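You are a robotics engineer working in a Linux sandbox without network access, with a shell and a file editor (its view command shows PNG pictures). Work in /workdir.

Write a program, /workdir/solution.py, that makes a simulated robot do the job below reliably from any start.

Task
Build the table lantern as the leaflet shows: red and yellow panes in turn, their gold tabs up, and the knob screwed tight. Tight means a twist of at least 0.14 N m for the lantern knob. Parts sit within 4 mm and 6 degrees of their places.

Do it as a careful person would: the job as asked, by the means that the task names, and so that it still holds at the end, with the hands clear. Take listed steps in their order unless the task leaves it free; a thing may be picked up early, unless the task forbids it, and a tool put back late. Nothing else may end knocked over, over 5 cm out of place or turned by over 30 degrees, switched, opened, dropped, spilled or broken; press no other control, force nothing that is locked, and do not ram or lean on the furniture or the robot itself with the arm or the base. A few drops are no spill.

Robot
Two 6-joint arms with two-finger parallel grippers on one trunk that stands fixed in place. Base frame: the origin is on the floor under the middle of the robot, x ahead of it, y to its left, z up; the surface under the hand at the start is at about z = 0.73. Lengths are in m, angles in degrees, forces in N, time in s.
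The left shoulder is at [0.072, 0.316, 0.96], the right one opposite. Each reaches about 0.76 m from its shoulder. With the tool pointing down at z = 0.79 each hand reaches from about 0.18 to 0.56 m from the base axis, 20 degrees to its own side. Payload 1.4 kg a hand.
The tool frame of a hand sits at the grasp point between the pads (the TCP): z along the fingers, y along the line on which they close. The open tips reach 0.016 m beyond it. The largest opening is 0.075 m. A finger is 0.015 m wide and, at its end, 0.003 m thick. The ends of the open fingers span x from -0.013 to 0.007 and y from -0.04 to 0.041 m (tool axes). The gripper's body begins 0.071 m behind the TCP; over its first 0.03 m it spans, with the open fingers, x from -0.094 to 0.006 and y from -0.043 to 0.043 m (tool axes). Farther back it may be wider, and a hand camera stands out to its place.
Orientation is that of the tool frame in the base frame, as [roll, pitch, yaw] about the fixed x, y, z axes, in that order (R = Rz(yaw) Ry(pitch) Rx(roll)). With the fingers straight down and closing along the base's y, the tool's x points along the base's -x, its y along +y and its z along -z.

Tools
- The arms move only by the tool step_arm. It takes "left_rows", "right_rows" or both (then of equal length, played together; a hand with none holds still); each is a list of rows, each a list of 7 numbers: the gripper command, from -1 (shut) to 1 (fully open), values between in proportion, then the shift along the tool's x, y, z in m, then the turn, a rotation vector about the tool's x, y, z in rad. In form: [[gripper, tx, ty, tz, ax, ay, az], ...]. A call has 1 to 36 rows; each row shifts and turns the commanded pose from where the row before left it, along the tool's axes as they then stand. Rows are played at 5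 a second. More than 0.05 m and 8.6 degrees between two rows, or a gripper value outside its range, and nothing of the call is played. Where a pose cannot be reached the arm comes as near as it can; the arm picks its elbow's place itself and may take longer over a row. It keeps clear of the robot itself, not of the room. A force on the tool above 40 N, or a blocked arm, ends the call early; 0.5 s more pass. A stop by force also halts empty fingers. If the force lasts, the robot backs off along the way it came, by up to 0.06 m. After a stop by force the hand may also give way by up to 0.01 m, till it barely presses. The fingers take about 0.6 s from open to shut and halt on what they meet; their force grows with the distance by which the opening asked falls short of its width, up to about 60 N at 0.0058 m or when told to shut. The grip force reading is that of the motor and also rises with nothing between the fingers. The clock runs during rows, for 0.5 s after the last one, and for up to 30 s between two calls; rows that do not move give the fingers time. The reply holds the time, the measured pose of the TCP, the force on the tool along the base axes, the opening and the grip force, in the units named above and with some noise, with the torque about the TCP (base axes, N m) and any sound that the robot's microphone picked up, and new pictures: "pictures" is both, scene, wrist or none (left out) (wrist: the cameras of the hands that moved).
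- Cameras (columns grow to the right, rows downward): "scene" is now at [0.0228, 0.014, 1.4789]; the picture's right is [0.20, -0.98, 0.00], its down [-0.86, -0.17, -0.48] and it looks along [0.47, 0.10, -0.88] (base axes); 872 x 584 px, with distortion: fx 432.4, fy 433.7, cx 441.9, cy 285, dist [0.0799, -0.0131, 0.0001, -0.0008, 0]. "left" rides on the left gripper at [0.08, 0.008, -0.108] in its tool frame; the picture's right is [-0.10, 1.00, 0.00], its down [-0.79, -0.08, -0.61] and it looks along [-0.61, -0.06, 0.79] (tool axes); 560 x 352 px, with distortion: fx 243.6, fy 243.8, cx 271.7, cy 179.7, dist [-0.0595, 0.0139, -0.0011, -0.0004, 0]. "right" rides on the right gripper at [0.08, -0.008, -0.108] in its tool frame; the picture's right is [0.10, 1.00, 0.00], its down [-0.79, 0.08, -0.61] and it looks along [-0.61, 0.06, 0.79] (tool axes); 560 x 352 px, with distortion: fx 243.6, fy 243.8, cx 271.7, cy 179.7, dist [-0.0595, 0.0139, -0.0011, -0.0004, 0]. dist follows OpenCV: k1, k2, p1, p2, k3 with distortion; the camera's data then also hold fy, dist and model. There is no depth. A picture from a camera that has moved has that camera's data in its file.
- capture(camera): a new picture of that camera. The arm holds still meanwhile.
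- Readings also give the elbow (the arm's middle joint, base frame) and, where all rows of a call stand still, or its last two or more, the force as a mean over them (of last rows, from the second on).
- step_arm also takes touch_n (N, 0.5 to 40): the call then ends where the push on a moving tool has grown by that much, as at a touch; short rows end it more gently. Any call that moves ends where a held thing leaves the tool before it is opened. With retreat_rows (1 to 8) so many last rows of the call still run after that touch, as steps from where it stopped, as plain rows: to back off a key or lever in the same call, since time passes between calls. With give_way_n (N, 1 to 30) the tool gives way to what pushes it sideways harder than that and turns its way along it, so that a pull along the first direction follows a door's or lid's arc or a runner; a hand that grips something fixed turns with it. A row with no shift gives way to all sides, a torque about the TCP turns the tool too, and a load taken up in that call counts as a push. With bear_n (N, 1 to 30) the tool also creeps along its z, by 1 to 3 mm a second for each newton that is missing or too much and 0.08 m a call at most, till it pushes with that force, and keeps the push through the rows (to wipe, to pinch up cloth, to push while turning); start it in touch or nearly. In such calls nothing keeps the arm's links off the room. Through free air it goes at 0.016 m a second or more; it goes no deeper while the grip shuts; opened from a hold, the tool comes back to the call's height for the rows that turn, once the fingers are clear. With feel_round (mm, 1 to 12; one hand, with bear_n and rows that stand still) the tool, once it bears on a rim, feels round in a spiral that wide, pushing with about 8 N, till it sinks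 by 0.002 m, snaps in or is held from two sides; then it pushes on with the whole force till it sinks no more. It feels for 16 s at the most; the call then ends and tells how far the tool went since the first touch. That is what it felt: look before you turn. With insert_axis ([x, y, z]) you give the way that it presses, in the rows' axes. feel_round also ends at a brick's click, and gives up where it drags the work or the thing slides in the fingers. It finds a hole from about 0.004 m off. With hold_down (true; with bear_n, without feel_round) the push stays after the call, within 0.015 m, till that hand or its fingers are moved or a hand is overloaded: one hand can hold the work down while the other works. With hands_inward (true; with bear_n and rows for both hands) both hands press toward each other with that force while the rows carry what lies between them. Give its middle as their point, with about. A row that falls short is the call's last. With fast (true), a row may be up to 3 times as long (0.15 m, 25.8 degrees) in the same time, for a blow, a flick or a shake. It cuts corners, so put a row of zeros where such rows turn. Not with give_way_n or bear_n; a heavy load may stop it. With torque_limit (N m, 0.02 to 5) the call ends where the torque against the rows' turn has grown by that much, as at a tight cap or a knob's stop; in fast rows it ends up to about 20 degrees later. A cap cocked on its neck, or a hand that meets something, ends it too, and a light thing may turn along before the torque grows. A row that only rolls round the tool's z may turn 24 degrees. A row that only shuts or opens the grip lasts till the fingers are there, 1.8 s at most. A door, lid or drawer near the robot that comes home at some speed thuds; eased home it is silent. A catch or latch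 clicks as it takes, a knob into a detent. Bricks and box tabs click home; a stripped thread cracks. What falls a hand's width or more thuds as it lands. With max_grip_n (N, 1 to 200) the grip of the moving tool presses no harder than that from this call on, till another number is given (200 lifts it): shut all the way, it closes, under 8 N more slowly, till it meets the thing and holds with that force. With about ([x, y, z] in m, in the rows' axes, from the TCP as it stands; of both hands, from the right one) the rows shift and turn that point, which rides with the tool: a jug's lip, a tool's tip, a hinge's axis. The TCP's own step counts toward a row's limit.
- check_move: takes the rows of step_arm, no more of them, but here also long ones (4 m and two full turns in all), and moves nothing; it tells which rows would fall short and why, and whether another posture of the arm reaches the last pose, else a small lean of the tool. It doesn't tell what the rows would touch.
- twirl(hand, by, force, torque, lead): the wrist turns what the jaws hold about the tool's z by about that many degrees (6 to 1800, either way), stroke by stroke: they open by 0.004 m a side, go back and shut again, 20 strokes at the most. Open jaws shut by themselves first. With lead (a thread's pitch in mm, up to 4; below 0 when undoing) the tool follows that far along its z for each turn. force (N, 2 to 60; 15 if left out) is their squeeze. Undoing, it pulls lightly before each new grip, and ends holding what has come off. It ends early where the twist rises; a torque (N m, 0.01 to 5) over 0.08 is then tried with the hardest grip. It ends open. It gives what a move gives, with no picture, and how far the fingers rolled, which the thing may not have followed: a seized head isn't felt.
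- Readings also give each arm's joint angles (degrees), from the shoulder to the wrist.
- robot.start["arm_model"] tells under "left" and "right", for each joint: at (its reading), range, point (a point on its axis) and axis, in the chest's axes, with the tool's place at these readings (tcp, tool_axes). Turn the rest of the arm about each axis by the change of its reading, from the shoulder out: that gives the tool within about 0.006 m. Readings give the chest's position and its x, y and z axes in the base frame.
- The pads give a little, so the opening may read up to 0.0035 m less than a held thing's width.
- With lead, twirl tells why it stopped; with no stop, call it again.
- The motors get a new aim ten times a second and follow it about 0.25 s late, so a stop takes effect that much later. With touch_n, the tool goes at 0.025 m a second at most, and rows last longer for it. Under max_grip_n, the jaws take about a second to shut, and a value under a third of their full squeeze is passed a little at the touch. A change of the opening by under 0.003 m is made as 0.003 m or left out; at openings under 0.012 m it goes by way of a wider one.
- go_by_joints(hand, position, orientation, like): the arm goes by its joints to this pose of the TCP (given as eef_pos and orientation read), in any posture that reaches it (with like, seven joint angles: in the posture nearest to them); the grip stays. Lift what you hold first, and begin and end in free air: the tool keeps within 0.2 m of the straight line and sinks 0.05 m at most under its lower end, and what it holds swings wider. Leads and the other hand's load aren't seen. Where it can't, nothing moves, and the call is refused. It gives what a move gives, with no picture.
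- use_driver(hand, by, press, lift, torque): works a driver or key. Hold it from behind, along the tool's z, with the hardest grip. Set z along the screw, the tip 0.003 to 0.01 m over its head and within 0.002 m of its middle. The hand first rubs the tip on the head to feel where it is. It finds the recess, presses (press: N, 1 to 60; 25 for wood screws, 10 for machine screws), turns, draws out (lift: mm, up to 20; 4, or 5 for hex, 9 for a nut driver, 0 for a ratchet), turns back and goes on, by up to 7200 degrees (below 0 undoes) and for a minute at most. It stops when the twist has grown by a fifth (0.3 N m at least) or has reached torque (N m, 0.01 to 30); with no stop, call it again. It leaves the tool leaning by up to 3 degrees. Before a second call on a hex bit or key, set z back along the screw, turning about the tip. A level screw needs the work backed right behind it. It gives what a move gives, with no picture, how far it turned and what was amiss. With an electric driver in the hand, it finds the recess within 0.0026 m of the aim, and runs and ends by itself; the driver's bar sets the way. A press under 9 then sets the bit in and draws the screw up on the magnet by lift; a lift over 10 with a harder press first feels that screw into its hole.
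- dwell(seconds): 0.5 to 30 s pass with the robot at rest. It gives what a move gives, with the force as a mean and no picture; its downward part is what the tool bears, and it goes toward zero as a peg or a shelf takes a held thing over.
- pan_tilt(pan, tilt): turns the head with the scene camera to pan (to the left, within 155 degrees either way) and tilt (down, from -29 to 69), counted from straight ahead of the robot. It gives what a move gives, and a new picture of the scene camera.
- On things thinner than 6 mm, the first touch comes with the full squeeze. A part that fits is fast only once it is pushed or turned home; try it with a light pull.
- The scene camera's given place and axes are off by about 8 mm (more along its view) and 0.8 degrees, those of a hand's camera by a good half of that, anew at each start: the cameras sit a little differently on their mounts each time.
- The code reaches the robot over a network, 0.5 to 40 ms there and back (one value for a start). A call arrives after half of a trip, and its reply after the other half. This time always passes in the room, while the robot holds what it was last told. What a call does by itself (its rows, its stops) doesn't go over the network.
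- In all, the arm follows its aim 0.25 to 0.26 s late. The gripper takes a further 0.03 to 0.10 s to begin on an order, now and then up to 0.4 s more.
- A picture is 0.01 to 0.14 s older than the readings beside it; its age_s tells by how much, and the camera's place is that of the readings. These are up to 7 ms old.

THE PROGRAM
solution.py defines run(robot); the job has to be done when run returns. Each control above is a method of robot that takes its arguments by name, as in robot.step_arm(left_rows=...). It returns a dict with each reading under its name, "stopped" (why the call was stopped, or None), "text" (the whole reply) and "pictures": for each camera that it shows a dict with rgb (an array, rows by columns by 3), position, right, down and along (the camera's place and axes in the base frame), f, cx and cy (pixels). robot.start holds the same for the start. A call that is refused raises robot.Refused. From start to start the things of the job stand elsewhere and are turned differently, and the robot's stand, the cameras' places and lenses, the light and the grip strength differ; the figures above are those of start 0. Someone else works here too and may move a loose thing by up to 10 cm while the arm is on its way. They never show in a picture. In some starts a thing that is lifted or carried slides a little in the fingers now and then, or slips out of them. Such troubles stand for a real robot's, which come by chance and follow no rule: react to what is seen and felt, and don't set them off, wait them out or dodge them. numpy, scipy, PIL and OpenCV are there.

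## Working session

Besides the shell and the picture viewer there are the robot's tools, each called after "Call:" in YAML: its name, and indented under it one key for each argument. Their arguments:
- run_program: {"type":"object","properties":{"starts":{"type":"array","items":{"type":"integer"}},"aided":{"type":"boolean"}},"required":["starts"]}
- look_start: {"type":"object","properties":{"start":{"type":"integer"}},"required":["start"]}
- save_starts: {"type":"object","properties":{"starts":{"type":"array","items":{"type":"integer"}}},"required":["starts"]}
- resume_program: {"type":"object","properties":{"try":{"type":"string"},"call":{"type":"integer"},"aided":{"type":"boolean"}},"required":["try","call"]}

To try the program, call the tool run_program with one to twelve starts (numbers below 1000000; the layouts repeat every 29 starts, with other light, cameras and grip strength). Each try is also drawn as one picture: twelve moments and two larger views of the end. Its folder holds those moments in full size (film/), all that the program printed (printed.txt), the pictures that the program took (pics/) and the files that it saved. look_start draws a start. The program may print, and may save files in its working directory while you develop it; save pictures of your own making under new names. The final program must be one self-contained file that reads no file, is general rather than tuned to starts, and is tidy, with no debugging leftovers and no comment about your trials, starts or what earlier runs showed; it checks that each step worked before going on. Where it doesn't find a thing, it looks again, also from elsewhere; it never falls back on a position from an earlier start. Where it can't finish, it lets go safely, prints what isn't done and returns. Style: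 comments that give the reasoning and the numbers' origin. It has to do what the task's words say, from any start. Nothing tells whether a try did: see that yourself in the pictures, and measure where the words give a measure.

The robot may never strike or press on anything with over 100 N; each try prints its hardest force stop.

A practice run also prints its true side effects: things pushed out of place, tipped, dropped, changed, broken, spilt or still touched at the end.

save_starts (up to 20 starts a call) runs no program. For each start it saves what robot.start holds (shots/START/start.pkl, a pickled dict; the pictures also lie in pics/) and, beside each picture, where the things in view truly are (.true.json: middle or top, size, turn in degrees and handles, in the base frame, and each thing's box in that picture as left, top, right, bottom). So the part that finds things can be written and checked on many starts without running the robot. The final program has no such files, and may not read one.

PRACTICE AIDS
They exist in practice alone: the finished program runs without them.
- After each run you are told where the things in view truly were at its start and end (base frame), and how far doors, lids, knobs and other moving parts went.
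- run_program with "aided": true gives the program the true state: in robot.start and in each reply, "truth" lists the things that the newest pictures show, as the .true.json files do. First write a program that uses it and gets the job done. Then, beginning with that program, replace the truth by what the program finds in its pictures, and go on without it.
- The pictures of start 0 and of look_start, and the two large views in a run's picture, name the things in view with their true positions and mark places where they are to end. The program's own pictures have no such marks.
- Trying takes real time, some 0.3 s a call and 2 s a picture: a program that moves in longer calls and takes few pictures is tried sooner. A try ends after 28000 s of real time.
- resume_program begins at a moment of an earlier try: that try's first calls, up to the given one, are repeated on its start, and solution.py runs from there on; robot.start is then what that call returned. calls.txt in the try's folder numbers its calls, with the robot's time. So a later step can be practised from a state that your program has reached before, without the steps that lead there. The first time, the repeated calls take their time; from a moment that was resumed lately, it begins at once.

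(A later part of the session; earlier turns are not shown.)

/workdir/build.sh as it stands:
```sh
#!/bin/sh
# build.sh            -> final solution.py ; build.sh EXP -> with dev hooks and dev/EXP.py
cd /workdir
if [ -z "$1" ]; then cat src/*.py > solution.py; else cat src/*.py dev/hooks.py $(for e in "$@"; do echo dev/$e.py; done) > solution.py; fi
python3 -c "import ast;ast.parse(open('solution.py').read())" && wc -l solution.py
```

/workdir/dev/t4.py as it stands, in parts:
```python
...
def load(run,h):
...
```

```bash
cd /workdir; cat src/k_job*
```

```text
# ---------------------------------------------------------------- the job

class Job(Hands):
    """The leaflet's steps: foot, candle, six posts, crown, six panes in turn, roof, knob."""

    BOSS = 86.5 * MM        # on the roof: where the knob comes home
    TURNING = Grip(grasps(mm(0, 0, 11.5), [0], [35]), 28 * MM, 38 * MM, 20, 35)
    SWINGS = np.arange(63, -64, -7) * DEG       # a stroke, clockwise from above: the thread is right-handed

    def __init__(self, robot):
        super().__init__(robot)
        self.stages = [[self.candle], self.posts, [self.crown], self.panes, [self.roof], [self.knob]]
        self.idle_twists = [0.1]        # N m: the wrist's friction, as read while the knob runs free
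        self.tight = False

    # ------------------------------------------------------------ seats

    def seats(self, part):
        """What a part sits on, and its seats there (seats x the turns in which it fits each)."""
        base, places, count = {
            'candle': (self.foot, [pose(FLOOR * Z)], 24),
            'post': (self.foot, raised(np.array(SOCKETS), FLOOR), 24),
            'crown': (self.foot, [pose((FLOOR + POST - PEG) * Z)], 6),
            'pane': (self.crown, raised(np.array(SLOTS), PEG - POST), 2),
            'roof': (self.crown, [pose(4 * MM * Z)], 6),
            'knob': (self.roof, [pose(92 * MM * Z)], 24)}[part.name]
        return base, np.array(places)[:, None] @ spins(count)

    def seat_of(self, part):
        """Which seat a part is seen to sit in, well within the task's 4 mm and 6 degrees, or None."""
        base, seats = self.seats(part)
        for index, turns in enumerate(seats if part.parent is base and not part.lost else []):
            for seat in turns:
                step = step_between(seat, part.T)
                if np.linalg.norm(step[:3]) < 3 * MM and np.linalg.norm(step[3:5 + bool(part.kind.period)]) < 4.5 * DEG:
                    return index
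        return None

    def yellow_panes(self):
        """Green over red is about 0.3 on a red pane and 0.7 on a yellow one, and there are three of each."""
        for slant in (45, -45, 60, -60, 30):
            tints = {pane: np.median(pane.tints) if len(pane.tints) > 10 else 0.5 for pane in self.panes}
            ranked = sorted(tints, key=tints.get)
            if tints[ranked[3]] - tints[ranked[2]] > 0.12:
                return ranked[3:]
            # In the rack, only a slanting view gets past the neighbours.
            pane = min(ranked[2:4], key=lambda pane: len(pane.tints))
            self.peer(pane.middle(), 40 * DEG, yaw_of(pane.world()) + slant * DEG)
        raise Trouble('the panes do not show as three red and three yellow')

    def choices(self, parts):
        """(part, seat) pairs still to do, the best first.

        The hand's camera hangs low behind the fingers, so it takes the nearest parts first and fills the farthest seats first.
        """
        base, seats = self.seats(parts[0])
        taken = {part.fitted - 1: part for part in parts if part.fitted}
        loose = [part for part in parts if not part.fitted]
        arm = min(self.arms, key=lambda arm: np.linalg.norm(arm.linkage.base - loose[0].world()[:3, 3]))
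        loose.sort(key=lambda part: (part.parent not in self.arms, part.parent is not base,
                                     np.linalg.norm(part.world()[:2, 3] - arm.linkage.base[:2])))
        free = sorted(set(range(len(seats))) - set(taken),
                      key=lambda k: -np.linalg.norm((base.world() @ seats[k, 0])[:2, 3] - arm.linkage.base[:2]))
        pairs = [(part, k) for k in free for part in loose]
        if parts is self.panes:
            yellow = self.yellow_panes()
            ease = {(pane, k): max(-1, self.prospect(self.present_ways(pane), base.world() @ seats[k], self.heights(pane))) for pane, k in pairs}
            orders = [list(zip(loose, order)) for order in itertools.permutations(free)]
            orders = [order for order in orders
                      if len({(pane in yellow) ^ k % 2 for pane, k in order + [(pane, k) for k, pane in taken.items()]}) == 1]
            if not orders:
                raise Trouble('the colours of the panes are not in turn')
            orders.sort(key=lambda order: sorted(ease[pair] for pair in order), reverse=True)
            pairs = list(dict.fromkeys(pair for order in orders for pair in order))
        # A part in the hand, or one that hangs on the lantern, comes before all others.
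        urgent = loose[0].parent in self.arms or loose[0].parent is base
        return [(part, k) for part, k in pairs if part is loose[0] or not urgent]

    # ------------------------------------------------------------ the steps

    def get_ready(self):
        """Finds everything with the head, then lets each hand's camera learn where its arm truly is."""
        self.survey(self.find_table(), self.head)
        self.seek(self.foot)
        for arm, thing in [(self.left, self.rack), (self.right, self.crown)]:
            for target in [self.foot, thing] if thing in self.known() else [self.foot]:
                if self.watch(arm, target.world()[:3, 3] + 0.05 * Z, 55 * DEG):
                    self.survey(self.picture(arm.camera), arm.camera)
            self.park(arm)
        for thing in self.things:
            if thing is not self.leaflet:
                self.seek(thing)

    def convenience(self, feet):
        """For each pose of the foot, the ease of the hardest thing to be done on it."""
        places = {self.foot: feet}
        eases = []
        for parts in self.stages:
            base, seats = self.seats(parts[0])
            goals = places[base][:, None, None] @ seats
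            places[parts[0]] = goals[:, 0, 0]
            if parts[0] is self.knob:
                eases.append(np.max([self.stroke(arm, goals[:, 0, 0, :3, 3])[1] for arm in self.arms], axis=0))
                continue
            ways = [(arm, grip, take.max(axis=0)) for arm, grip, take in self.ways(parts[0], np.array([part.world() for part in parts]))]
            if not parts[0].kind.period:        # round parts: one turn in the seat stands for all, with any heading of the hand
                goals = goals[:, :, :1]
                ways = [(arm, grip, take.max()) for arm, grip, take in ways]
            eases.append(self.prospect(ways, goals, self.heights(parts[0])[::2]).min(axis=1))
        return np.maximum(eases, -10 * DEG).min(axis=0)

    def place_foot(self):
        """Where the lantern would stand out of easy reach, its foot is first set nearer, by as little as will do."""
        foot = self.foot
        self.seek(foot)
        now = -np.inf if foot.parent else self.convenience(foot.world()[None])[0]
        if now > 3 * DEG:
            return
        goals = self.free_poses(foot, EYE, 15 * MM, yaw_of(foot.world()) + np.array([-15, 0, 15]) * DEG)
        shifts = np.linalg.norm(goals[:, :2, 3] - foot.world()[:2, 3], axis=1)
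        goals, shifts = goals[shifts < 0.18], shifts[shifts < 0.18]
        worth = np.minimum(self.convenience(goals), 8 * DEG)
        plan = self.choose(foot, goals, (0, 25 * MM), np.where(worth > now + 1.5 * DEG, 10 * (worth - 0.3 * shifts), -np.inf))
        if plan:
            self.fetch(foot, plan, goals[plan.goal], (0, 25 * MM))
            self.put_down(foot, goals[plan.goal])

    def shunt(self, part, goals=None):
        """Lays a part on the table, where given so that it can next be brought to one of the goals."""
        options = []
        for rest in part.kind.rests:
            upright = tilt_of(rest) < 1 * DEG
            turns = np.arange(0, part.kind.period or 1 if upright else 360, 20) * DEG
            poses = self.free_poses(part, rest, 40 * MM, turns)
            worth = -0.5 * np.linalg.norm(poses[:, :2, 3] - part.world()[:2, 3], axis=1)
            if goals is not None and len(poses):
                worth += 2 * np.maximum(self.prospect(self.ways(part, poses), goals, self.heights(part)), -30 * DEG)
            options.append((poses, worth))
        poses, worth = map(np.concatenate, zip(*options))
        plan = self.choose(part, poses, (0, 25 * MM), worth)
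        if not plan:
            raise Trouble('no hand can handle the %s where it is' % part.name)
        self.fetch(part, plan, poses[plan.goal], (0, 25 * MM))
        self.put_down(part, poses[plan.goal])

    def add_one(self, parts):
        """Fits one more of these parts."""
        if self.survey(self.picture(self.head), self.head):
            self.take_stock()
        base, seats = self.seats(parts[0])
        for thing in [base] + parts:
            self.seek(thing)
        if self.count_in(parts):
            return
        for _ in range(3):
            for part in parts:
                if tilt_of(part.world()) > 45 * DEG and not part.parent:
                    # Which end of a lying part is which shows only from near.
                    picture = self.peer(part.middle())
                    if picture and not self.find(*picture, part):
                        raise Trouble('the %s does not show from near' % part.name, part)
            choices = self.choices(parts)
            for part, k in choices:
                goals = base.world() @ seats[k]
                plan = self.choose(part, goals, self.heights(part))
                if plan:
                    self.fetch(part, plan, goals[plan.goal], self.heights(part))
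                    self.insert(part, base, seats[k, plan.goal])
                    if not self.count_in([part]):
                        raise Trouble('the %s does not sit right' % part.name)
                    return
            part, k = choices[0]
            self.shunt(part, base.world() @ seats[k])
        raise Trouble('the %s cannot be brought within reach of its seat' % part.name)

    def count_in(self, parts):
        """Ticks off those that are newly seen in their seats; True if there are any."""
        newly = [part for part in parts if not part.fitted and self.seat_of(part) is not None]
        for part in newly:
            part.fitted = 1 + self.seat_of(part)
            part.slip = doubt([2, 2, 0], [0, 0, 2])     # the lantern's top sways on its posts
        if self.roof in newly:
            # From here on only the stud matters, and the whole roof's outline would place it a millimetre off.
            self.roof.shape = roof_shape(whole=False)
            self.belief.loosen(self.roof.block, doubt([1, 1, 0.5], 0))
        return bool(newly)

    # ------------------------------------------------------------ screwing the knob down

    def stroke(self, arm, centres):
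        """For a knob at these places: the heading in the middle of a stroke, and the ease of that stroke."""
        out = np.arctan2(centres[:, 1] - arm.linkage.base[1], centres[:, 0] - arm.linkage.base[0])
        stops = [(0, swing) for swing in self.SWINGS[::3]] + [(KINDS['knob'].rise, 0)]
        knobs = np.array([[pose(centre + height * Z, (middle + swing) * Z) for height, swing in stops] for centre, middle in zip(centres, out)])
        return out, self.ease(arm, self.TURNING, knobs, [0]).min(axis=(1, 2))

    def screw(self):
        """Turns the knob stroke by stroke. The hand cannot point straight down this high, so it leans and swings round."""
        knob, hold = self.knob, self.TURNING.holds[0]
        arm = max(self.arms, key=lambda arm: self.stroke(arm, knob.world()[None, :3, 3])[1][0])
        middle, = self.stroke(arm, knob.world()[None, :3, 3])[0]
        at, lead = len(self.SWINGS) // 2, np.zeros(3)

        def tools(shift=0 * Z):
            return np.array([pose(knob.world()[:3, 3] + shift, (middle + swing) * Z) @ hold for swing in self.SWINGS])

        self.park(self.other(arm))
        self.open_jaws(arm, 50 * MM)
        self.travel(arm, tools(knob.kind.rise * Z)[at])
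        self.confirm([arm.camera, self.head], [self.roof, knob])
        self.line(arm, tools()[at], 5 * MM)
        for _ in range(40):
            # The swing back ends off by much the same each time.
            self.trace(arm, tools(lead)[at::-1])
            lead -= 0.6 * (arm.world() @ inv(hold) - knob.world())[:3, 3]
            self.belief.loosen(knob.block, doubt([.1, .1, .4], 0))
            self.confirm([arm.camera], [self.roof, knob])
            self.settle(arm, tools()[0], PAD[None, :3, 3], 1.5 * MM)
            # Until the thread has taken, the hand bears down a little.
            proud = knob.T[2, 3] - self.BOSS
            at = self.turn(arm, tools(-1 * MM * (proud > 4.3 * MM) * Z), proud < 1.2 * MM)
            self.relax(arm)
            self.open_jaws(arm, self.TURNING.opening)
            if self.tight:
                self.trace(arm, tools()[np.linspace(at, len(self.SWINGS) // 2, 10).round().astype(int)])
                self.line(arm, raised(arm.world(), knob.kind.rise), 5 * MM)
                return
        raise Trouble('the knob does not come tight')

    def turn(self, arm, path, firm):
        """Grips the knob and leads the hand along the path until the knob is tight; returns how far it got.

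        A light grip lets the knob centre itself, but at 0.0075 N m for each newton it would slip before
        the knob is tight. So near the end the grip is firm, and the twist is felt every few degrees.
        """
        self.shut_jaws(arm, 45 if firm else self.TURNING.squeeze)
        if abs(arm.gap + 1.2 * MM - self.TURNING.width) > 3 * MM:
            raise Trouble('the fingers did not close on the knob')
        at, strain = 0, 0.0
        while at < len(path) - 1 and not self.tight:
            stretch = path[at:at + (3 if firm else 10)]
            self.trace(arm, stretch)
            at += len(stretch) - 1
            before, strain = strain, arm.twist - np.median(self.idle_twists)
            self.tight = firm and (strain > 0.27 or min(before, strain) > 0.17)
            if not firm:
                self.idle_twists.append(arm.twist)
                if strain > 0.08:
                    firm = True
                    self.shut_jaws(arm, 45)
        return at

    # ------------------------------------------------------------ when something goes wrong

    def seek(self, thing):
        """Looks for a lost thing with the hands' cameras all over the table, beginning where it was last."""
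        places = self.grid(0.2, 0.1)
        for place in sorted(places[places[:, 0] < 0.75], key=lambda place: np.linalg.norm(place - thing.world()[:3, 3])):
            if thing in self.known():
                return
            self.peer(place)
        if thing not in self.known():
            raise Trouble('the %s is nowhere to be seen' % thing.name)

    def withdraw(self):
        """Brings both arms to rest from wherever a step has left them."""
        for arm in self.arms:
            self.sync(arm)
            if arm.grip == -1 and not self.held(arm):
                self.open_jaws(arm, min(arm.gap + 12 * MM, JAW_SPAN))
            self.back_off(arm)
        for arm in sorted(self.arms, key=lambda arm: abs(arm.world()[1, 3])):
            self.park(arm)

    def take_stock(self, suspect=None):
        """Clears the head's view and looks everything over; what is not where it was counts as lost until it is found."""
        self.withdraw()
        view = self.picture(self.head)
        missing = self.survey(view, self.head)
        if suspect and suspect.parent in self.arms:
            self.belief.loosen(suspect.block, 4 * suspect.slip)
        elif suspect and not suspect.astray():
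            # What carries it may have been shifted, and a rack looks much the same one bay off.
            place, root = suspect.middle(), suspect.root()
            if root is not suspect:
                self.find(view, self.head, root)
            if not suspect.fitted and np.linalg.norm(suspect.middle() - place) < 8 * MM:
                suspect.mirages = suspect.mirages + [place]
                missing.append(suspect)
        for thing in missing:
            thing.lose()
        self.survey(view, self.head)

    def attempt(self, step, *arguments):
        """Does a step, taking stock and trying again up to four times."""
        suspect = None
        for tries in range(5):
            try:
                if tries:
                    self.take_stock(suspect)
                return step(*arguments)
            except (Trouble, self.robot.Refused) as trouble:
                print('Trouble:', trouble)
                suspect = getattr(trouble, 'suspect', None)
        raise Trouble('a step failed five times')

    def build(self):
        for arm in self.arms:
            self.see_fingers(arm, View(self.robot.start['pictures'][arm.side]))
        self.attempt(self.withdraw)
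        self.attempt(self.get_ready)
        self.attempt(self.place_foot)
        for parts in self.stages:
            while not all(part.fitted for part in parts):
                self.attempt(self.add_one, parts)
        self.attempt(self.screw)

    def finish(self):
        """Lays down whatever is still in a hand, and parks."""
        for arm in self.arms:
            if self.held(arm):
                self.shunt(self.held(arm))
        self.withdraw()

    def undone(self):
        names = [part.name for parts in self.stages for part in parts if not part.fitted]
        return ['fit %d x %s' % (names.count(name), name) for name in dict.fromkeys(names)] + ['screw the knob tight'] * (not self.tight)


def run(robot):
    job = Job(robot)
    for task in (job.build, lambda: job.attempt(job.finish)):
        try:
            task()
        except Trouble as trouble:
            print('Giving up:', trouble)
    print('Not done: ' + ', '.join(job.undone()) if job.undone() else 'The lantern is built and its knob is tight.')
```

```bash
cd /workdir; export OMP_NUM_THREADS=1 OPENBLAS_NUM_THREADS=1; cat dev/hooks.py; cat dev/few.py dev/full.py dev/events.py; ./build.sh few events full; time HOOKS=1 python3 dev/sim.py 4 | tail -5
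```

```text
# ======== development hooks (never part of the final program)
import pickle, time, os, sys, traceback
np.set_printoptions(precision=2,suppress=True,linewidth=170)
class Rec:
    def __init__(s,robot): s._r=robot; s.start=robot.start; s.Refused=robot.Refused; s.log=[('start',{},robot.start)]; s.n=0; s.t=0; s.truth={}
    def __getattr__(s,name):
        if name.startswith('_'): raise AttributeError(name)
        def call(**kw):
            s.n+=1
            try: r=getattr(s._r,name)(**kw)
            except s.Refused as e: say('REFUSED',name,str(e)[:300]); raise
            s.t=r.get('time_s',s.t)
            s.log.append((name,kw,{**r,'_n':s.n,'pictures':{c:{k:v for k,v in p.items() if k!='rgb'} for c,p in (r.get('pictures') or {}).items()}}))
            if r.get('pictures'): s.truth[s.n]=r.get('truth',[])
            if r.get('stopped'): say('   STOPPED',name,r['stopped'])
            if 'sound' in r['text']: say('   SOUND',[l for l in r['text'].split('\n') if 'sound' in l])
            return r
        return call
REC=[None]; LOGF=[None]; DEPTH=[0]; CPS=[]
def say(*a):
    if LOGF[0] is None: LOGF[0]=open('dev.txt','w')
    print('[%d %.0fs]'%((REC[0].n,REC[0].t) if REC[0] else (0,0)),*a,file=LOGF[0],flush=True)
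def mmv(v): return (np.asarray(v)/MM).round(1)
def show(T): return '%s yaw %.1f tilt %.1f'%(mmv(T[:3,3]),yaw_of(T)/DEG,tilt_of(T)/DEG)
def label(job,t): return t.name+(str(job.things.index(t)%6) if t.name in('pane','post') else '')
def brief(job,a):
    if isinstance(a,Part): return label(job,a)
    if isinstance(a,Arm): return a.side
    if isinstance(a,Thing): return a.name
    if isinstance(a,Plan): return 'plan(%s w%.0f)'%(a.arm.side,a.grip.width/MM)
    if isinstance(a,np.ndarray): return show(a) if a.shape==(4,4) else str(mmv(a)) if a.shape==(3,) else '.'
    if isinstance(a,list): return '['+' '.join(brief(job,x) for x in a[:7] if isinstance(x,Thing))+']'
    if isinstance(a,float): return '%.4g'%a
    return str(a)[:20] if isinstance(a,(int,bool,np.bool_,type(None))) else '.'
def traced(name,after=None):
    f=getattr(Job,name)
    def g(job,*a,**k):
        say('  '*DEPTH[0]+'>',name,*[brief(job,x) for x in a]); DEPTH[0]+=1
        try: r=f(job,*a,**k)
        except Trouble as e:
            if not getattr(e,'said',0): say('TROUBLE in',name,e); e.said=1
            raise
        finally: DEPTH[0]-=1
        if after: say('  '*DEPTH[0]+'<',name,after(job,r,*a))
        return r
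    setattr(Job,name,g)
def _rel(job,r,thing,base,seat): return '%s rel %s'%(r,(step_between(base.world()@seat,thing.world())/spread(1,1)).round(1))
for _n in 'get_ready place_foot shunt add_one screw withdraw take_stock finish take let_go put_down park peer'.split(): traced(_n)
traced('insert',_rel); traced('sink',_rel)
traced('watch',lambda job,r,arm,target,*a:'%s q %s d %.2f'%(r,(arm.q/DEG).round(),np.linalg.norm(arm.camera.world()[:3,3]-target)))
traced('find',lambda job,r,v,c,t:'%s %s'%(r,show(t.world())))
traced('turn',lambda job,r,arm,*a:'at %d proud %.1f gap %.1f twist %.2f idle %.2f tight %s'%(r,(job.knob.T[2,3]-job.BOSS)/MM,arm.gap/MM,arm.twist,np.median(job.idle_twists),job.tight))
def _settle(job,arm,T,points,*tol,f=Job.settle):
    n=REC[0].n; a=mmv((apply(T,points)-apply(arm.world(),points)).mean(axis=0)); f(job,arm,T,points,*tol); m=apply(T,points)-apply(arm.world(),points)
    say('  '*DEPTH[0]+'settle',a,'->',mmv(m.mean(axis=0)),'max %.1f'%(np.abs(m[:,:2]).max()/MM),'in',REC[0].n-n)
Job.settle=_settle
def _shut(job,arm,sq,f=Job.shut_jaws): f(job,arm,sq); say('  '*DEPTH[0]+'shut',sq,'gap %.1f'%(arm.gap/MM))
Job.shut_jaws=_shut
def _line(job,arm,T,*a,f=Job.line,**k):
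    f(job,arm,T,*a,**k); r=REC[0].log[-1][2]
    say('  '*DEPTH[0]+'line to',mmv(T[:3,3]),'miss',(gap_between(T,arm.world())/spread(1,1)).round(1),'F',np.round(r[arm.side+'_contact_force']),'w %.1f gap %.1f'%(arm.weight,arm.gap/MM))
Job.line=_line
def _pic(job,camera,f=Job.picture):
    v=f(job,camera); v.n=REC[0].n; return v
Job.picture=_pic
OBS=[]; MID=dict(post=70.5,pane=76.5,crown=6,foot=20,candle=47,roof=49.5)
def _match(job,view,camera,things,share,*a,f=Job.match,**k):
    T0,J=job.forecast(camera,things[0]); sd=np.sqrt(np.diag(J@job.belief.cover@J.T)); fit=f(job,view,camera,things,share,*a,**k)
    n=getattr(view,'n',REC[0].n)
    if fit.length:
        OBS.append(dict(n=n,cam=camera.name,names=[label(job,t) for t in things],rel=[inv(things[0].world())@t.world() for t in things],T0=T0,T=fit.pose(),share=fit.share,length=fit.length,sd=sd,camT=camera.world(),finding='guess' in k))
        if len(things)>1 and 'guess' not in k: say('       orient',camera.name,'share %.2f len %d'%(fit.share,fit.length),(fit.step/spread(1,1)).round(1))
    return fit
Job.match=_match
def _locate(job,views,thing,f=Job.locate):
    k=len(OBS); before=thing.world(); r=f(job,views,thing); obs=OBS[k:]; err=''
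    if obs:
        ts=[t for c,v in views for t in REC[0].truth.get(getattr(v,'n',REC[0].n),[]) if thing.name in t['name']]
        if ts and thing.name in MID:
            m=apply(thing.world(),mm(0,0,MID[thing.name])); t=min(ts,key=lambda t:np.linalg.norm(t['centre']-m)); err='| est-true %s'%mmv(m-t['centre'])
        say('       see',label(job,thing),r,' '.join('%s#%d %.2f/%d'%(o['cam'][0],o['n'],o['share'],o['length']) for o in obs),'d',(gap_between(before,thing.world())/spread(1,1)).round(1),err)
    return r
Job.locate=_locate
_SHARED={id(v):('kind',k) for k,v in KINDS.items()}; _SHARED.update({id(v.shape):('shape',k) for k,v in KINDS.items()})
class _P(pickle.Pickler):
    def persistent_id(s,o):
        if isinstance(o,Rec): return 'robot'
        if isinstance(o,type) and globals().get(o.__name__) is o: return 'class:'+o.__name__
        if id(o) in _SHARED: return '%s:%s'%_SHARED[id(o)]
def dump():
    pickle.dump(REC[0].log,open('log.pkl','wb')); pickle.dump(OBS,open('obs.pkl','wb')); pickle.dump(dict(CPS),open('cps.pkl','wb'))
def checkpoint(job):
    import io,zlib
    f=io.BytesIO(); _P(f).dump(job); CPS.append((REC[0].n,zlib.compress(f.getvalue()))); say('CHECKPOINT',REC[0].n,'cpu %.0f'%time.process_time())
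def restore(run,n):
    import io,zlib
    class U(pickle.Unpickler):
        def persistent_load(s,p):
            if p=='robot': return REC[0]
            k,v=p.split(':'); return globals()[v] if k=='class' else KINDS[v] if k=='kind' else KINDS[v].shape
    job=U(io.BytesIO(zlib.decompress(pickle.load(open('/workdir/runs/%s/cps.pkl'%run,'rb'))[n]))).load()
    if REC[0]: REC[0].n=n
    return job
def _attempt(job,*a,f=Job.attempt): checkpoint(job); return f(job,*a)
Job.attempt=_attempt
def harness(body):
    def run(robot):
        REC[0]=Rec(robot); LOGF[0]=None; OBS.clear(); CPS.clear(); DEPTH[0]=0; t=time.time(); c=time.process_time()
        try: body(REC[0])
        except Exception: say(traceback.format_exc()); print(traceback.format_exc()[-600:])
        finally:
            say('END real %.0f s, cpu %.0f s'%(time.time()-t,time.process_time()-c)); dump()
    return run
def _recover(job,*a,f=Job.take_stock):
    job.nrec=getattr(job,'nrec',0)+1
    if job.nrec>4: raise RuntimeError('too many troubles')
    f(job,*a)
Job.take_stock=_recover
run=harness(run)

# ---- perception events, for offline replay (dev/rp.py)
EV=[]; EVD=[0]; JOB=[None]
def _ix(t): return JOB[0].things.index(t)
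def recorded(cls,name,enc,nest=True):
    f=getattr(cls,name)
    def g(self,*a,**k):
        if isinstance(self,Job): JOB[0]=self
        if EVD[0]==0 and JOB[0] is not None: EV.append((name,REC[0].n,*enc(self,*a,**k)))
        EVD[0]+=nest
        try: return f(self,*a,**k)
        finally: EVD[0]-=nest
    setattr(cls,name,g)
def _vn(v): return getattr(v,'n',REC[0].n)
recorded(Job,'note',lambda s,arm,reply,path=():(arm.side,list(path)))
recorded(Job,'look',lambda s,cams,things:([c.name for c in cams],[_ix(t) for t in things]))
recorded(Job,'picture',lambda s,c:(c.name,))
recorded(Job,'survey',lambda s,v,c:(_vn(v),c.name))
recorded(Job,'find',lambda s,v,c,t:(_vn(v),c.name,_ix(t)))
recorded(Job,'locate',lambda s,views,t:([(c.name,_vn(v)) for c,v in views],_ix(t)))
recorded(Job,'find_table',lambda s:())
recorded(Job,'see_fingers',lambda s,arm,v:(arm.side,))
recorded(Job,'count_in',lambda s,parts:([_ix(t) for t in parts],))
recorded(Job,'sink',lambda s,t,base,seat:(_ix(t),_ix(base),seat),False)
recorded(Part,'seat',lambda s,parent,T:(_ix(s),_ix(parent),T))
recorded(Part,'lay',lambda s,T,a,b:(_ix(s),T,a,b))
recorded(Part,'lose',lambda s:(_ix(s),))
recorded(Belief,'loosen',lambda s,block,cover:(block,cover))
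def _gi(t,grip): return [g.width for g in list(t.kind.grips)+list(t.kind.side_grips) if True].index(grip.width) if tilt_of(t.world())<1 else len(t.kind.grips)
if hasattr(Job,'grasped'): recorded(Job,'grasped',lambda s,t,plan:(_ix(t),plan.arm.side,_gi(t,plan.grip),plan.hold))
else:
    def _take(job,t,plan,f=Job.take): job._plan=plan; f(job,t,plan)
    Job.take=_take
    recorded(Thing,'pass_to',lambda t,*a:(_ix(t),JOB[0]._plan.arm.side,_gi(t,JOB[0]._plan.grip),JOB[0]._plan.hold))
def dump(f=dump): f(); pickle.dump(EV,open('ev.pkl','wb')); EV.clear(); JOB[0]=None
2335 solution.py
4 sim 692 cpu 63 calls 327 pics 249 foot[414 -57] conv 4.8 caR30/33 poL35/14 poL30/16 poL30/17 poL25/24 poL25/25 poL25/30 crR20/28 paL50/10 paL50/11 paL40/15 paL40/14 paL30/14 paL35/16 roR25/20 knR45/20 screwR 17
real	1m4.709s
user	1m4.296s
sys	0m0.191s
```

Call:
run_program:
  starts: [1,3,7,10]
  aided: true

```text
start 1: the program ran to its end; ended at 1322 s after 739 calls; force stops 0; side effects: none; picture: runs/030_start1/film.png
truly, at the start (base frame, m): lantern foot middle [0.413, 0.037, 0.75], turned -176.0 degrees; battery candle middle [0.532, -0.124, 0.777], turned -70.0 degrees; lantern post middle [0.364, 0.253, 0.82], turned 176.0 degrees; lantern post middle [0.419, 0.249, 0.82], turned 176.0 degrees; lantern post middle [0.474, 0.245, 0.82], turned 176.0 degrees; lantern post middle [0.36, 0.199, 0.82], turned 176.0 degrees; lantern post middle [0.415, 0.195, 0.82], turned 176.0 degrees; lantern post middle [0.47, 0.191, 0.82], turned 176.0 degrees; fish pane middle [0.391, 0.371, 0.82], turned -87.0 degrees; blossom pane middle [0.438, 0.373, 0.82], turned -87.0 degrees; fish pane middle [0.538, 0.377, 0.82], turned -87.0 degrees; blossom pane middle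 [0.491, 0.375, 0.82], turned -87.0 degrees; fish pane middle [0.588, 0.38, 0.82], turned -87.0 degrees; blossom pane middle [0.638, 0.382, 0.82], turned -87.0 degrees; crown frame middle [0.297, -0.201, 0.736], turned -80.0 degrees; lantern roof middle [0.525, -0.309, 0.779], turned -82.0 degrees
truly, at the end (base frame, m): lantern foot middle [0.413, 0.037, 0.75], turned -176.0 degrees; lantern post middle [0.377, -0.04, 0.827], turned 124.0 degrees; lantern post middle [0.328, 0.031, 0.827], turned 123.0 degrees; lantern post middle [0.365, 0.107, 0.827], turned 152.0 degrees; blossom pane middle [0.352, -0.004, 0.832], turned 123.0 degrees; fish pane middle [0.346, 0.069, 0.832], turned -116.0 degrees; crown frame middle [0.413, 0.037, 0.891], turned 64.0 degrees; lantern roof middle [0.413, 0.037, 0.938], turned -57.0 degrees; lantern knob middle [0.413, 0.037, 0.993], turned -126.0 degrees; pane rack middle [0.514, 0.376, 0.75], turned -87.0 degrees; post holder middle [0.417, 0.222, 0.746], turned -94.0 degrees
The lantern is built and its knob is tight.

start 3: the program ran to its end; ended at 1072 s after 572 calls; force stops 0; side effects: none; picture: runs/030_start3/film.png
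truly, at the start (base frame, m): lantern foot middle [0.357, 0.025, 0.75], turned -89.0 degrees; battery candle middle [0.522, -0.155, 0.777], turned 117.0 degrees; lantern post middle [0.308, 0.234, 0.82], turned -180.0 degrees; lantern post middle [0.363, 0.234, 0.82], turned -180.0 degrees; lantern post middle [0.418, 0.234, 0.82], turned -180.0 degrees; lantern post middle [0.308, 0.18, 0.82], turned -180.0 degrees; lantern post middle [0.363, 0.18, 0.82], turned -180.0 degrees; lantern post middle [0.418, 0.18, 0.82], turned -180.0 degrees; fish pane middle [0.337, 0.453, 0.82], turned -111.0 degrees; blossom pane middle [0.381, 0.436, 0.82], turned -111.0 degrees; fish pane middle [0.475, 0.4, 0.82], turned -111.0 degrees; blossom pane middle [0.43, 0.417, 0.82], turned -111.0 degrees; fish pane middle [0.521, 0.382, 0.82], turned -111.0 degrees; blossom pane middle [0.568, 0.364, 0.82], turned -111.0 degrees; crown frame middle [0.306, -0.209, 0.736], turned -84.0 degrees; lantern roof middle [0.453, -0.398, 0.779], turned -68.0 degrees
truly, at the end (base frame, m): lantern foot middle [0.357, 0.025, 0.75], turned -89.0 degrees; battery candle middle [0.356, 0.026, 0.803], turned 147.0 degrees; lantern post middle [0.431, -0.016, 0.827], turned -151.0 degrees; lantern post middle [0.43, 0.069, 0.827], turned 150.0 degrees; lantern post middle [0.356, 0.11, 0.827], turned 150.0 degrees; lantern post middle [0.358, -0.06, 0.827], turned 92.0 degrees; lantern post middle [0.284, -0.018, 0.827], turned 135.0 degrees; lantern post middle [0.282, 0.067, 0.827], turned 135.0 degrees; fish pane middle [0.394, -0.037, 0.832], turned -149.0 degrees; blossom pane middle [0.32, -0.039, 0.832], turned 151.0 degrees; fish pane middle [0.394, 0.089, 0.832], turned 151.0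 degrees; blossom pane middle [0.32, 0.089, 0.832], turned -149.0 degrees; fish pane middle [0.283, 0.023, 0.832], turned 91.0 degrees; blossom pane middle [0.43, 0.025, 0.832], turned -89.0 degrees; crown frame middle [0.357, 0.025, 0.891], turned -149.0 degrees; lantern roof middle [0.536, -0.351, 0.779], turned -67.0 degrees
Trouble: the panes do not show as three red and three yellow
Trouble: the panes do not show as three red and three yellow
Trouble: the panes do not show as three red and three yellow
Trouble: the pane is not where it was
Trouble: the roof is not where it was
solution.py", line 2157, in build
    self.attempt(self.add_one, parts)
    ~~~~~~~~~~~~^^^^^^^^^^^^^^^^^^^^^
  File "solution.py", line 2285, in _attempt
    def _attempt(job,*a,f=Job.attempt): checkpoint(job); return f(job,*a)
                                                                ~^^^^^^^^
  File "solution.py", line 2142, in attempt
    self.take_stock(suspect)
    ~~~~~~~~~~~~~~~^^^^^^^^^
  File "solution.py", line 2297, in _recover
    if job.nrec>4: raise RuntimeError('too many troubles')
                   ^^^^^^^^^^^^^^^^^^^^^^^^^^^^^^^^^^^^^^^
RuntimeError: too many troubles

start 7: the program ran to its end; ended at 614 s after 323 calls; force stops 0; side effects: none; picture: runs/030_start7/film.png
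truly, at the start (base frame, m): lantern foot middle [0.42, 0.028, 0.75], turned -10.0 degrees; battery candle middle [0.555, -0.167, 0.777], turned -110.0 degrees; lantern post middle [0.251, 0.27, 0.82], turned -172.0 degrees; lantern post middle [0.306, 0.275, 0.82], turned -175.0 degrees; lantern post middle [0.361, 0.28, 0.82], turned -175.0 degrees; lantern post middle [0.256, 0.216, 0.82], turned -175.0 degrees; lantern post middle [0.311, 0.221, 0.82], turned -175.0 degrees; lantern post middle [0.366, 0.226, 0.82], turned -175.0 degrees; fish pane middle [0.263, 0.369, 0.82], turned -65.0 degrees; blossom pane middle [0.305, 0.389, 0.82], turned -65.0 degrees; fish pane middle [0.396, 0.432, 0.82], turned -65.0 degrees; blossom pane middle [0.353, 0.412, 0.82], turned -65.0 degrees; fish pane middle [0.441, 0.453, 0.82], turned -65.0 degrees; blossom pane middle [0.486, 0.474, 0.82], turned -65.0 degrees; crown frame middle [0.304, -0.252, 0.736], turned -84.0 degrees; lantern roof middle [0.643, -0.341, 0.779], turned 171.0 degrees
truly, at the end (base frame, m): lantern foot middle [0.42, 0.028, 0.75], turned -10.0 degrees; battery candle middle [0.42, 0.028, 0.803], turned -76.0 degrees; lantern post middle [0.503, 0.012, 0.827], turned -143.0 degrees; lantern post middle [0.474, 0.093, 0.827], turned -160.0 degrees; lantern post middle [0.391, 0.108, 0.827], turned 171.0 degrees; lantern post middle [0.448, -0.052, 0.827], turned 110.0 degrees; lantern post middle [0.365, -0.037, 0.827], turned 96.0 degrees; lantern post middle [0.336, 0.043, 0.827], turned 156.0 degrees; fish pane middle [0.263, 0.369, 0.82], turned -65.0 degrees; blossom pane middle [0.305, 0.389, 0.82], turned -65.0 degrees; fish pane middle [0.396, 0.432, 0.82], turned -65.0 degrees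; blossom pane middle [0.353, 0.412, 0.82], turned -65.0 degrees; fish pane middle [0.441, 0.453, 0.82], turned -65.0 degrees; blossom pane middle [0.486, 0.474, 0.82], turned -65.0 degrees; crown frame middle [0.42, 0.027, 0.891], turned -130.0 degrees; lantern roof middle [0.643, -0.341, 0.779], turned 171.0 degrees
Trouble: the left arm fell short
Trouble: the left arm fell short
Trouble: the left arm fell short
Trouble: the left arm fell short
Trouble: the left arm fell short
Giving up: a step failed five times
Not done: fit 6 x pane, fit 1 x roof, fit 1 x knob, screw the knob tight

start 10: the program ran to its end; ended at 1266 s after 742 calls; force stops 0; side effects: none; picture: runs/030_start10/film.png
truly, at the start (base frame, m): lantern foot middle [0.411, 0.085, 0.75], turned -95.0 degrees; battery candle middle [0.593, 0.191, 0.777], turned -85.0 degrees; lantern post middle [0.338, 0.33, 0.82], turned 175.0 degrees; lantern post middle [0.393, 0.325, 0.82], turned 175.0 degrees; lantern post middle [0.448, 0.321, 0.82], turned 175.0 degrees; lantern post middle [0.334, 0.276, 0.82], turned 175.0 degrees; lantern post middle [0.388, 0.272, 0.82], turned 175.0 degrees; lantern post middle [0.443, 0.267, 0.82], turned 175.0 degrees; fish pane middle [0.396, 0.434, 0.82], turned -74.0 degrees; blossom pane middle [0.441, 0.447, 0.82], turned -74.0 degrees; fish pane middle [0.538, 0.474, 0.82], turned -74.0 degrees; blossom pane middle [0.492, 0.461, 0.82], turned -74.0 degrees; fish pane middle [0.586, 0.487, 0.82], turned -74.0 degrees; blossom pane middle [0.634, 0.501, 0.82], turned -74.0 degrees; crown frame middle [0.375, -0.177, 0.736], turned -87.0 degrees; lantern roof middle [0.556, -0.308, 0.779], turned -106.0 degrees
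truly, at the end (base frame, m): lantern foot middle [0.411, 0.085, 0.75], turned -95.0 degrees; lantern post middle [0.342, 0.134, 0.827], turned 144.0 degrees; lantern post middle [0.403, 0.0, 0.827], turned 126.0 degrees; lantern post middle [0.334, 0.049, 0.827], turned 126.0 degrees; fish pane middle [0.368, 0.025, 0.832], turned 144.0 degrees; blossom pane middle [0.338, 0.093, 0.832], turned -96.0 degrees; crown frame middle [0.411, 0.085, 0.891], turned -96.0 degrees; lantern roof middle [0.411, 0.085, 0.938], turned -37.0 degrees; lantern knob middle [0.411, 0.084, 0.993], turned -142.0 degrees; post holder middle [0.391, 0.299, 0.746], turned -95.0 degrees
The lantern is built and its knob is tight.
```

View /workdir/runs/030_start1/film.png

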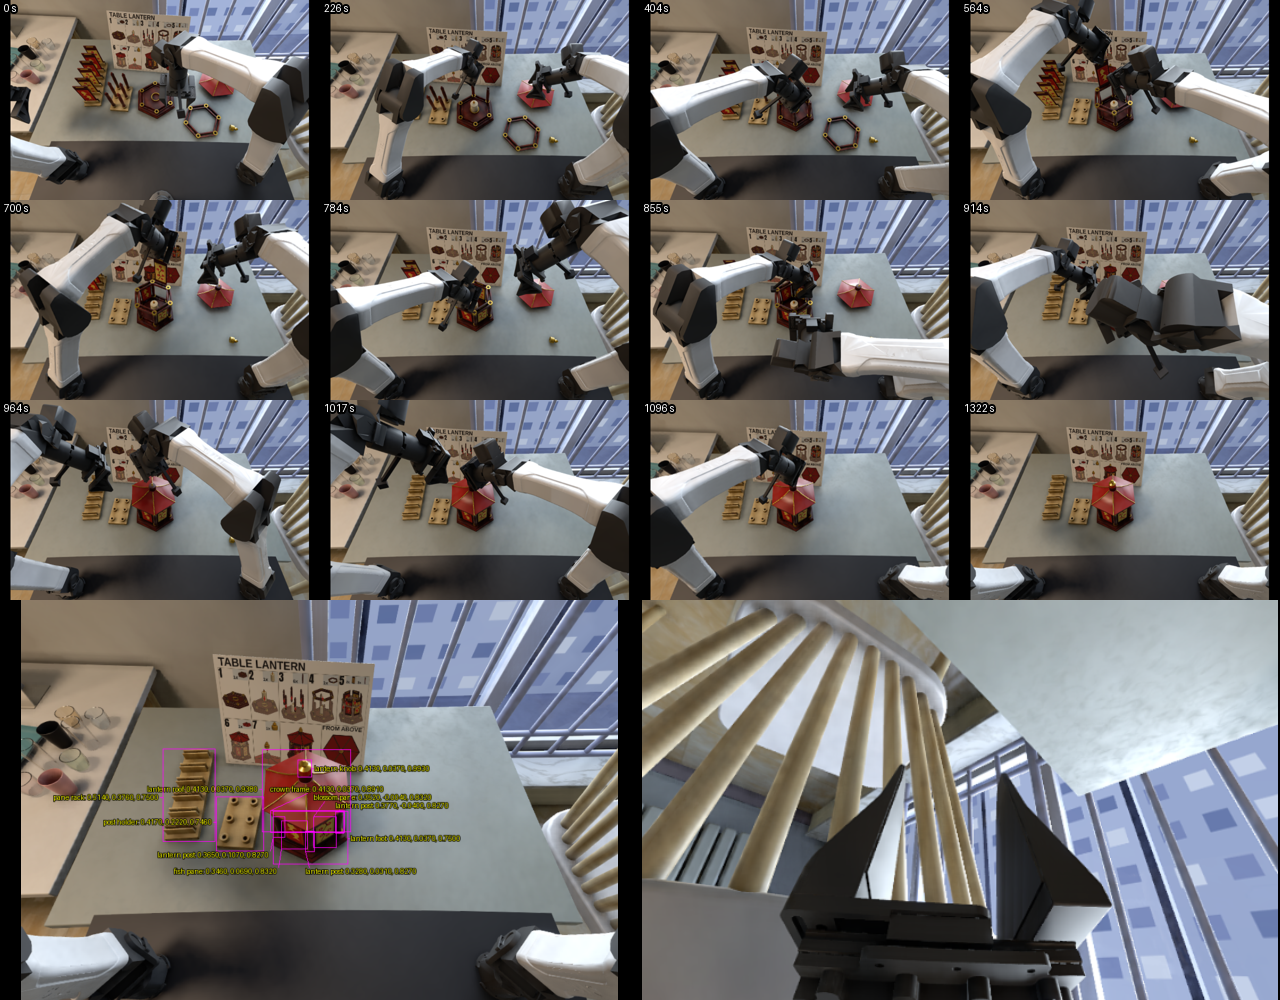

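```bash
cd /workdir; cp -r src src_v4; cat dev/lg.sh; cat dev/st.py | head -30; for s in 1 10 3; do python3 dev/st.py 030_start$s; done; tail -1 runs/030_start*/dev.txt
```

```text
#!/bin/sh
# lg.sh RUN from to [pattern of 'see' lines to keep]
awk -v a=$2 -v b=$3 -v p="${4:-NOTHING}" '{n=substr($1,2)+0} n>=a && n<=b && ($3!="see" || $4 ~ p)' /workdir/runs/$1/dev.txt | sed -E 's/ +/ /g; s/\[ /[/g; s/ \]/]/g; s/-0\.([] ])/0\1/g; s/([0-9])\.([] ])/\1\2/g' | cut -c1-${W:-200}
# per insertion: tries, settle calls, time
import sys,re,glob
for run in sorted(sum((glob.glob('/workdir/runs/%s*'%a) for a in sys.argv[1:]),[])):
    out=[]; cur=None
    for l in open(run+'/dev.txt'):
        m=re.match(r'\[(\d+) (\d+)s\]\s+(.*)',l)
        if not m: continue
        n,t,b=int(m[1]),int(m[2]),m[3]
        if b.startswith('> take '): w=b.split()[-1].strip('w)'); side=b.split('(')[1][0].upper()
        if b.startswith('> insert'): cur=[b.split()[2][:2]+side+(w if b.split()[2][:2]=='pa' else '')+'@%d'%n,'',0]; out.append(cur)
        if cur and b.startswith('< sink'): cur[1]+='+' if 'True' in b else '-'
        if cur and b.startswith('settle'): cur[2]+=int(b.split()[-1])
        if b.startswith('< insert'): cur=None
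        if b.startswith('TROUBLE'): out.append(['<%d %s>'%(n,b[11:]),'',0]); cur=None
        if b.startswith('> shunt') or b.startswith('> put_down') or b.startswith('> screw'): out.append(['[%s@%d]'%(b[2:].split(' [')[0],n),'',0])
        if b.startswith('< turn'): out.append(['t%s/%s'%(b.split()[5],b.split()[9]),'',0])
        if b.startswith('END'): out.append([b+' sim %d'%t,'',0])
    print(run.split('/')[-1],' '.join(a+b+(str(c) if c else '') for a,b,c in out))
030_start1 caR@28+3 poL@63+2 poL@97+1 poL@130+1 poL@165+3 poL@202+3 poL@240+ crR@277+1 paL5@312+2 paL5@351+1 paL60@387+4 paL60@426+ paL60@460+ paL60@495+1 roR@532+2 knR@571+2 [screw@591] t6.2/0.12 t5.9/0.07 t5.8/0.04 t5.5/0.04 t5.3/0.07 t5.0/0.08 t4.7/0.10 t4.5/0.08 t4.1/0.10 t3.8/0.06 t3.4/0.10 t3.0/0.04 t2.7/0.04 t2.4/0.10 t2.0/0.07 t1.7/0.07 t1.2/0.06 t0.7/0.45 END real 2509 s, cpu 309 s sim 1322
030_start10 caL@27+1 poL@60+1 poL@92+3 poL@129+2 poL@163+1 poL@197+1 poL@230+ crR@265+ paL5@300+1 paL5@338+3 paL60@377+ paL60@412++3 paL60@454+2 paL60@492+1 roR@533+1 knR@570+5 [screw@593] t6.2/0.07 t6.2/0.09 t6.0/0.10 t5.8/0.08 t5.5/0.07 t5.1/0.06 t4.8/0.08 t4.4/0.06 t4.0/0.10 t3.7/0.09 t3.4/0.09 t3.1/0.07 t2.6/0.05 t2.3/0.08 t2.0/0.07 t1.6/0.08 t1.0/0.06 t0.5/0.34 END real 2428 s, cpu 280 s sim 1266
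030_start10 caL@27+1 poL@60+1 poL@92+3 poL@129+2 poL@163+1 poL@197+1 poL@230+ crR@265+ paL5@300+1 paL5@338+3 paL60@377+ paL60@412++3 paL60@454+2 paL60@492+1 roR@533+1 knR@570+5 [screw@593] t6.2/0.07 t6.2/0.09 t6.0/0.10 t5.8/0.08 t5.5/0.07 t5.1/0.06 t4.8/0.08 t4.4/0.06 t4.0/0.10 t3.7/0.09 t3.4/0.09 t3.1/0.07 t2.6/0.05 t2.3/0.08 t2.0/0.07 t1.6/0.08 t1.0/0.06 t0.5/0.34 END real 2428 s, cpu 280 s sim 1266
030_start3 caR@27+ poL@60+3 poL@95+1 poL@129+ poL@162+ poL@195+ poL@228+1 crR@266+ <292 add_one the panes do not show as three red and three yellow> <306 add_one the panes do not show as three red and three yellow> <319 add_one the panes do not show as three red and three yellow> paL60@337+1 paL5@373+ paL60@408+1 paL5@446+ <473 take the pane is not where it was> paL5@494+3 paL60@532+11 <572 take the roof is not where it was> END real 1647 s, cpu 338 s sim 1072tail: option used in invalid context -- 1
```

```bash
cd /workdir; W=220 dev/lg.sh 030_start7 280 300 | head -60; python3 - <<'E'
import pickle
L=pickle.load(open('runs/030_start7/log.pkl','rb'))
for n,kw,r in L[1:]:
    if 'out of reach' in r['text']: print(r['_n'],len(kw.get('left_rows',[])),r['text'][:900]); print()
E
```

```text
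[280 489s] > peer [270.2 370 821.1] 0.6981 -0.3475
[280 489s] > watch left [270.2 370 821.1] 0.6981 -0.3475
[282 502s] < watch True q [-12 -10 119 78 -26 -102] d 0.28
[283 502s] > watch right [414.2 -44.8 921.5] 0.4363 1.395 [] []
[285 507s] < watch True q [66 -4 109 47 46 51] d 0.27
[285 507s] > take pane0 plan(left w60)
[287 512s] TROUBLE in take the left arm fell short
[287 512s] > take_stock None
[287 512s] > withdraw
[289 514s] > park right
[290 520s] > park left
[292 522s] > add_one [pane0 pane1 pane2 pane3 pane4 pane5]
[293 522s] > watch right [414.3 -44.8 921.5] 0.4363 1.395 [] []
[294 533s] < watch True q [66 -4 109 48 46 50] d 0.27
[294 533s] > take pane0 plan(left w60)
[295 535s] TROUBLE in take the left arm fell short
[295 535s] > take_stock None
[295 535s] > withdraw
[297 537s] > park right
[298 543s] > park left
[300 545s] > add_one [pane0 pane1 pane2 pane3 pane4 pane5]
287 20 time_s: 512.0
left_eef_pos: [0.2581, 0.3501, 0.9607]
left_orientation: [-172.4, 40.4, -141.7]
left_contact_force: [-0.3, -2.4, 0.9]
left_wrist_torque: [-0.02, 0.1, 0.06]
left_finger_gap: 0.0746
left_grasp_force: 0.1
left_joint angles: [-9.8, -45.8, 0.0, 143.2, 42.8, 101.0, 21.8]
left_elbow: [-0.107, 0.2709, 1.1439]
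left hand out of reach, approached as far as the arm can: row 16 (row 16: the arm would meet the robot's body; short by 0.005 m and 4.0 degrees)
right_eef_pos: [0.2814, -0.0402, 1.0138]
right_orientation: [-175.4, 51.9, -174.3]
right_contact_force: [0.9, 0.9, 0.3]
right_wrist_torque: [0.01, 0.04, 0.08]
right_finger_gap: 0.0749
right_grasp_force: 0.0
right_joint angles: [65.9, -4.1, 0.0, 109.4, 47.1, 136.0, 50.5]
right_elbow: [0.06, -0.2992, 1.2229]
left joints allow a turn about the tool's z of: [0.0, -100.0]
chest position: [-0.0, 0.0, 0.9601]
chest axes: [[1.0, 0.0, 0.0], [0

295 9 time_s: 535.1
left_eef_pos: [0.2533, 0.3804, 0.9826]
left_orientation: [179.0, 45.2, -152.9]
left_contact_force: [0.4, -0.8, 0.1]
left_wrist_torque: [-0.02, -0.05, 0.07]
left_finger_gap: 0.0746
left_grasp_force: 0.1
left_joint angles: [-18.1, -48.1, 0.0, 141.0, 42.4, 97.4, 6.4]
left_elbow: [-0.108, 0.2452, 1.1359]
left hand out of reach, approached as far as the arm can: row 7 (row 7: the arm would meet the robot's body; short by 0.021 m and 4.0 degrees)
right_eef_pos: [0.2817, -0.0425, 1.0131]
right_orientation: [-174.4, 51.5, -173.4]
right_contact_force: [0.9, 0.3, 0.3]
right_wrist_torque: [-0.05, 0.09, 0.06]
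right_finger_gap: 0.0749
right_grasp_force: 0.0
right_joint angles: [65.7, -4.0, 0.0, 109.4, 47.5, 135.9, 50.2]
right_elbow: [0.061, -0.2989, 1.223]
left joints allow a turn about the tool's z of: [140.0, -120.0]
chest position: [-0.0, 0.0, 0.9601]
chest axes: [[1.0, 0.0, 0.0], [0

303 9 time_s: 558.0
left_eef_pos: [0.2533, 0.3802, 0.9817]
left_orientation: [178.7, 45.0, -153.4]
left_contact_force: [-0.9, 2.2, 2.1]
left_wrist_torque: [-0.01, 0.06, -0.07]
left_finger_gap: 0.0746
left_grasp_force: 0.0
left_joint angles: [-17.9, -47.9, 0.0, 141.1, 42.3, 97.4, 6.2]
left_elbow: [-0.107, 0.2461, 1.137]
left hand out of reach, approached as far as the arm can: row 7 (row 7: the arm would meet the robot's body; short by 0.019 m and 4.0 degrees)
right_eef_pos: [0.2809, -0.0399, 1.0143]
right_orientation: [-174.2, 51.5, -173.0]
right_contact_force: [0.4, -0.4, 1.1]
right_wrist_torque: [-0.08, 0.06, 0.05]
right_finger_gap: 0.0749
right_grasp_force: 0.1
right_joint angles: [66.0, -3.6, 0.0, 108.7, 48.0, 136.0, 50.2]
right_elbow: [0.0612, -0.297, 1.223]
left joints allow a turn about the tool's z of: [140.0, -120.0]
chest position: [-0.0, 0.0, 0.9601]
chest axes: [[1.0, 0.0, 0.0], [0

311 9 time_s: 581.0
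left_eef_pos: [0.2531, 0.3811, 0.981]
left_orientation: [178.5, 45.0, -153.3]
left_contact_force: [0.4, 1.2, 3.4]
left_wrist_torque: [0.02, 0.06, 0.01]
left_finger_gap: 0.0746
left_grasp_force: 0.0
left_joint angles: [-18.1, -47.9, 0.0, 141.3, 42.1, 97.6, 6.2]
left_elbow: [-0.1071, 0.245, 1.1369]
left hand out of reach, approached as far as the arm can: row 7 (row 7: the arm would meet the robot's body; short by 0.02 m and 4.0 degrees)
right_eef_pos: [0.2815, -0.0412, 1.0143]
right_orientation: [-174.3, 51.4, -173.4]
right_contact_force: [0.3, -2.4, 0.8]
right_wrist_torque: [-0.05, 0.08, 0.09]
right_finger_gap: 0.0749
right_grasp_force: 0.0
right_joint angles: [65.8, -3.6, 0.0, 108.6, 48.3, 136.0, 50.4]
right_elbow: [0.0611, -0.297, 1.223]
left joints allow a turn about the tool's z of: [140.0, -120.0]
chest position: [-0.0, 0.0, 0.9601]
chest axes: [[1.0, 0.0, 0.0], [0.0, 

319 9 time_s: 604.0
left_eef_pos: [0.2532, 0.3813, 0.981]
left_orientation: [178.6, 44.9, -153.1]
left_contact_force: [1.5, 0.9, 2.9]
left_wrist_torque: [-0.03, 0.05, -0.03]
left_finger_gap: 0.0746
left_grasp_force: 0.1
left_joint angles: [-18.1, -47.8, 0.0, 141.2, 42.2, 97.6, 6.3]
left_elbow: [-0.1071, 0.2449, 1.1371]
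left hand out of reach, approached as far as the arm can: row 7 (row 7: the arm would meet the robot's body; short by 0.02 m and 5.0 degrees)
right_eef_pos: [0.2807, -0.0399, 1.0141]
right_orientation: [-174.4, 51.7, -173.5]
right_contact_force: [0.4, -1.2, 1.8]
right_wrist_torque: [-0.03, 0.08, 0.01]
right_finger_gap: 0.0749
right_grasp_force: 0.0
right_joint angles: [66.2, -3.6, 0.0, 108.8, 48.0, 136.4, 50.8]
right_elbow: [0.0613, -0.297, 1.223]
left joints allow a turn about the tool's z of: [140.0, -120.0]
chest position: [-0.0, 0.0, 0.9601]
chest axes: [[1.0, 0.0, 0.0], [0.
```

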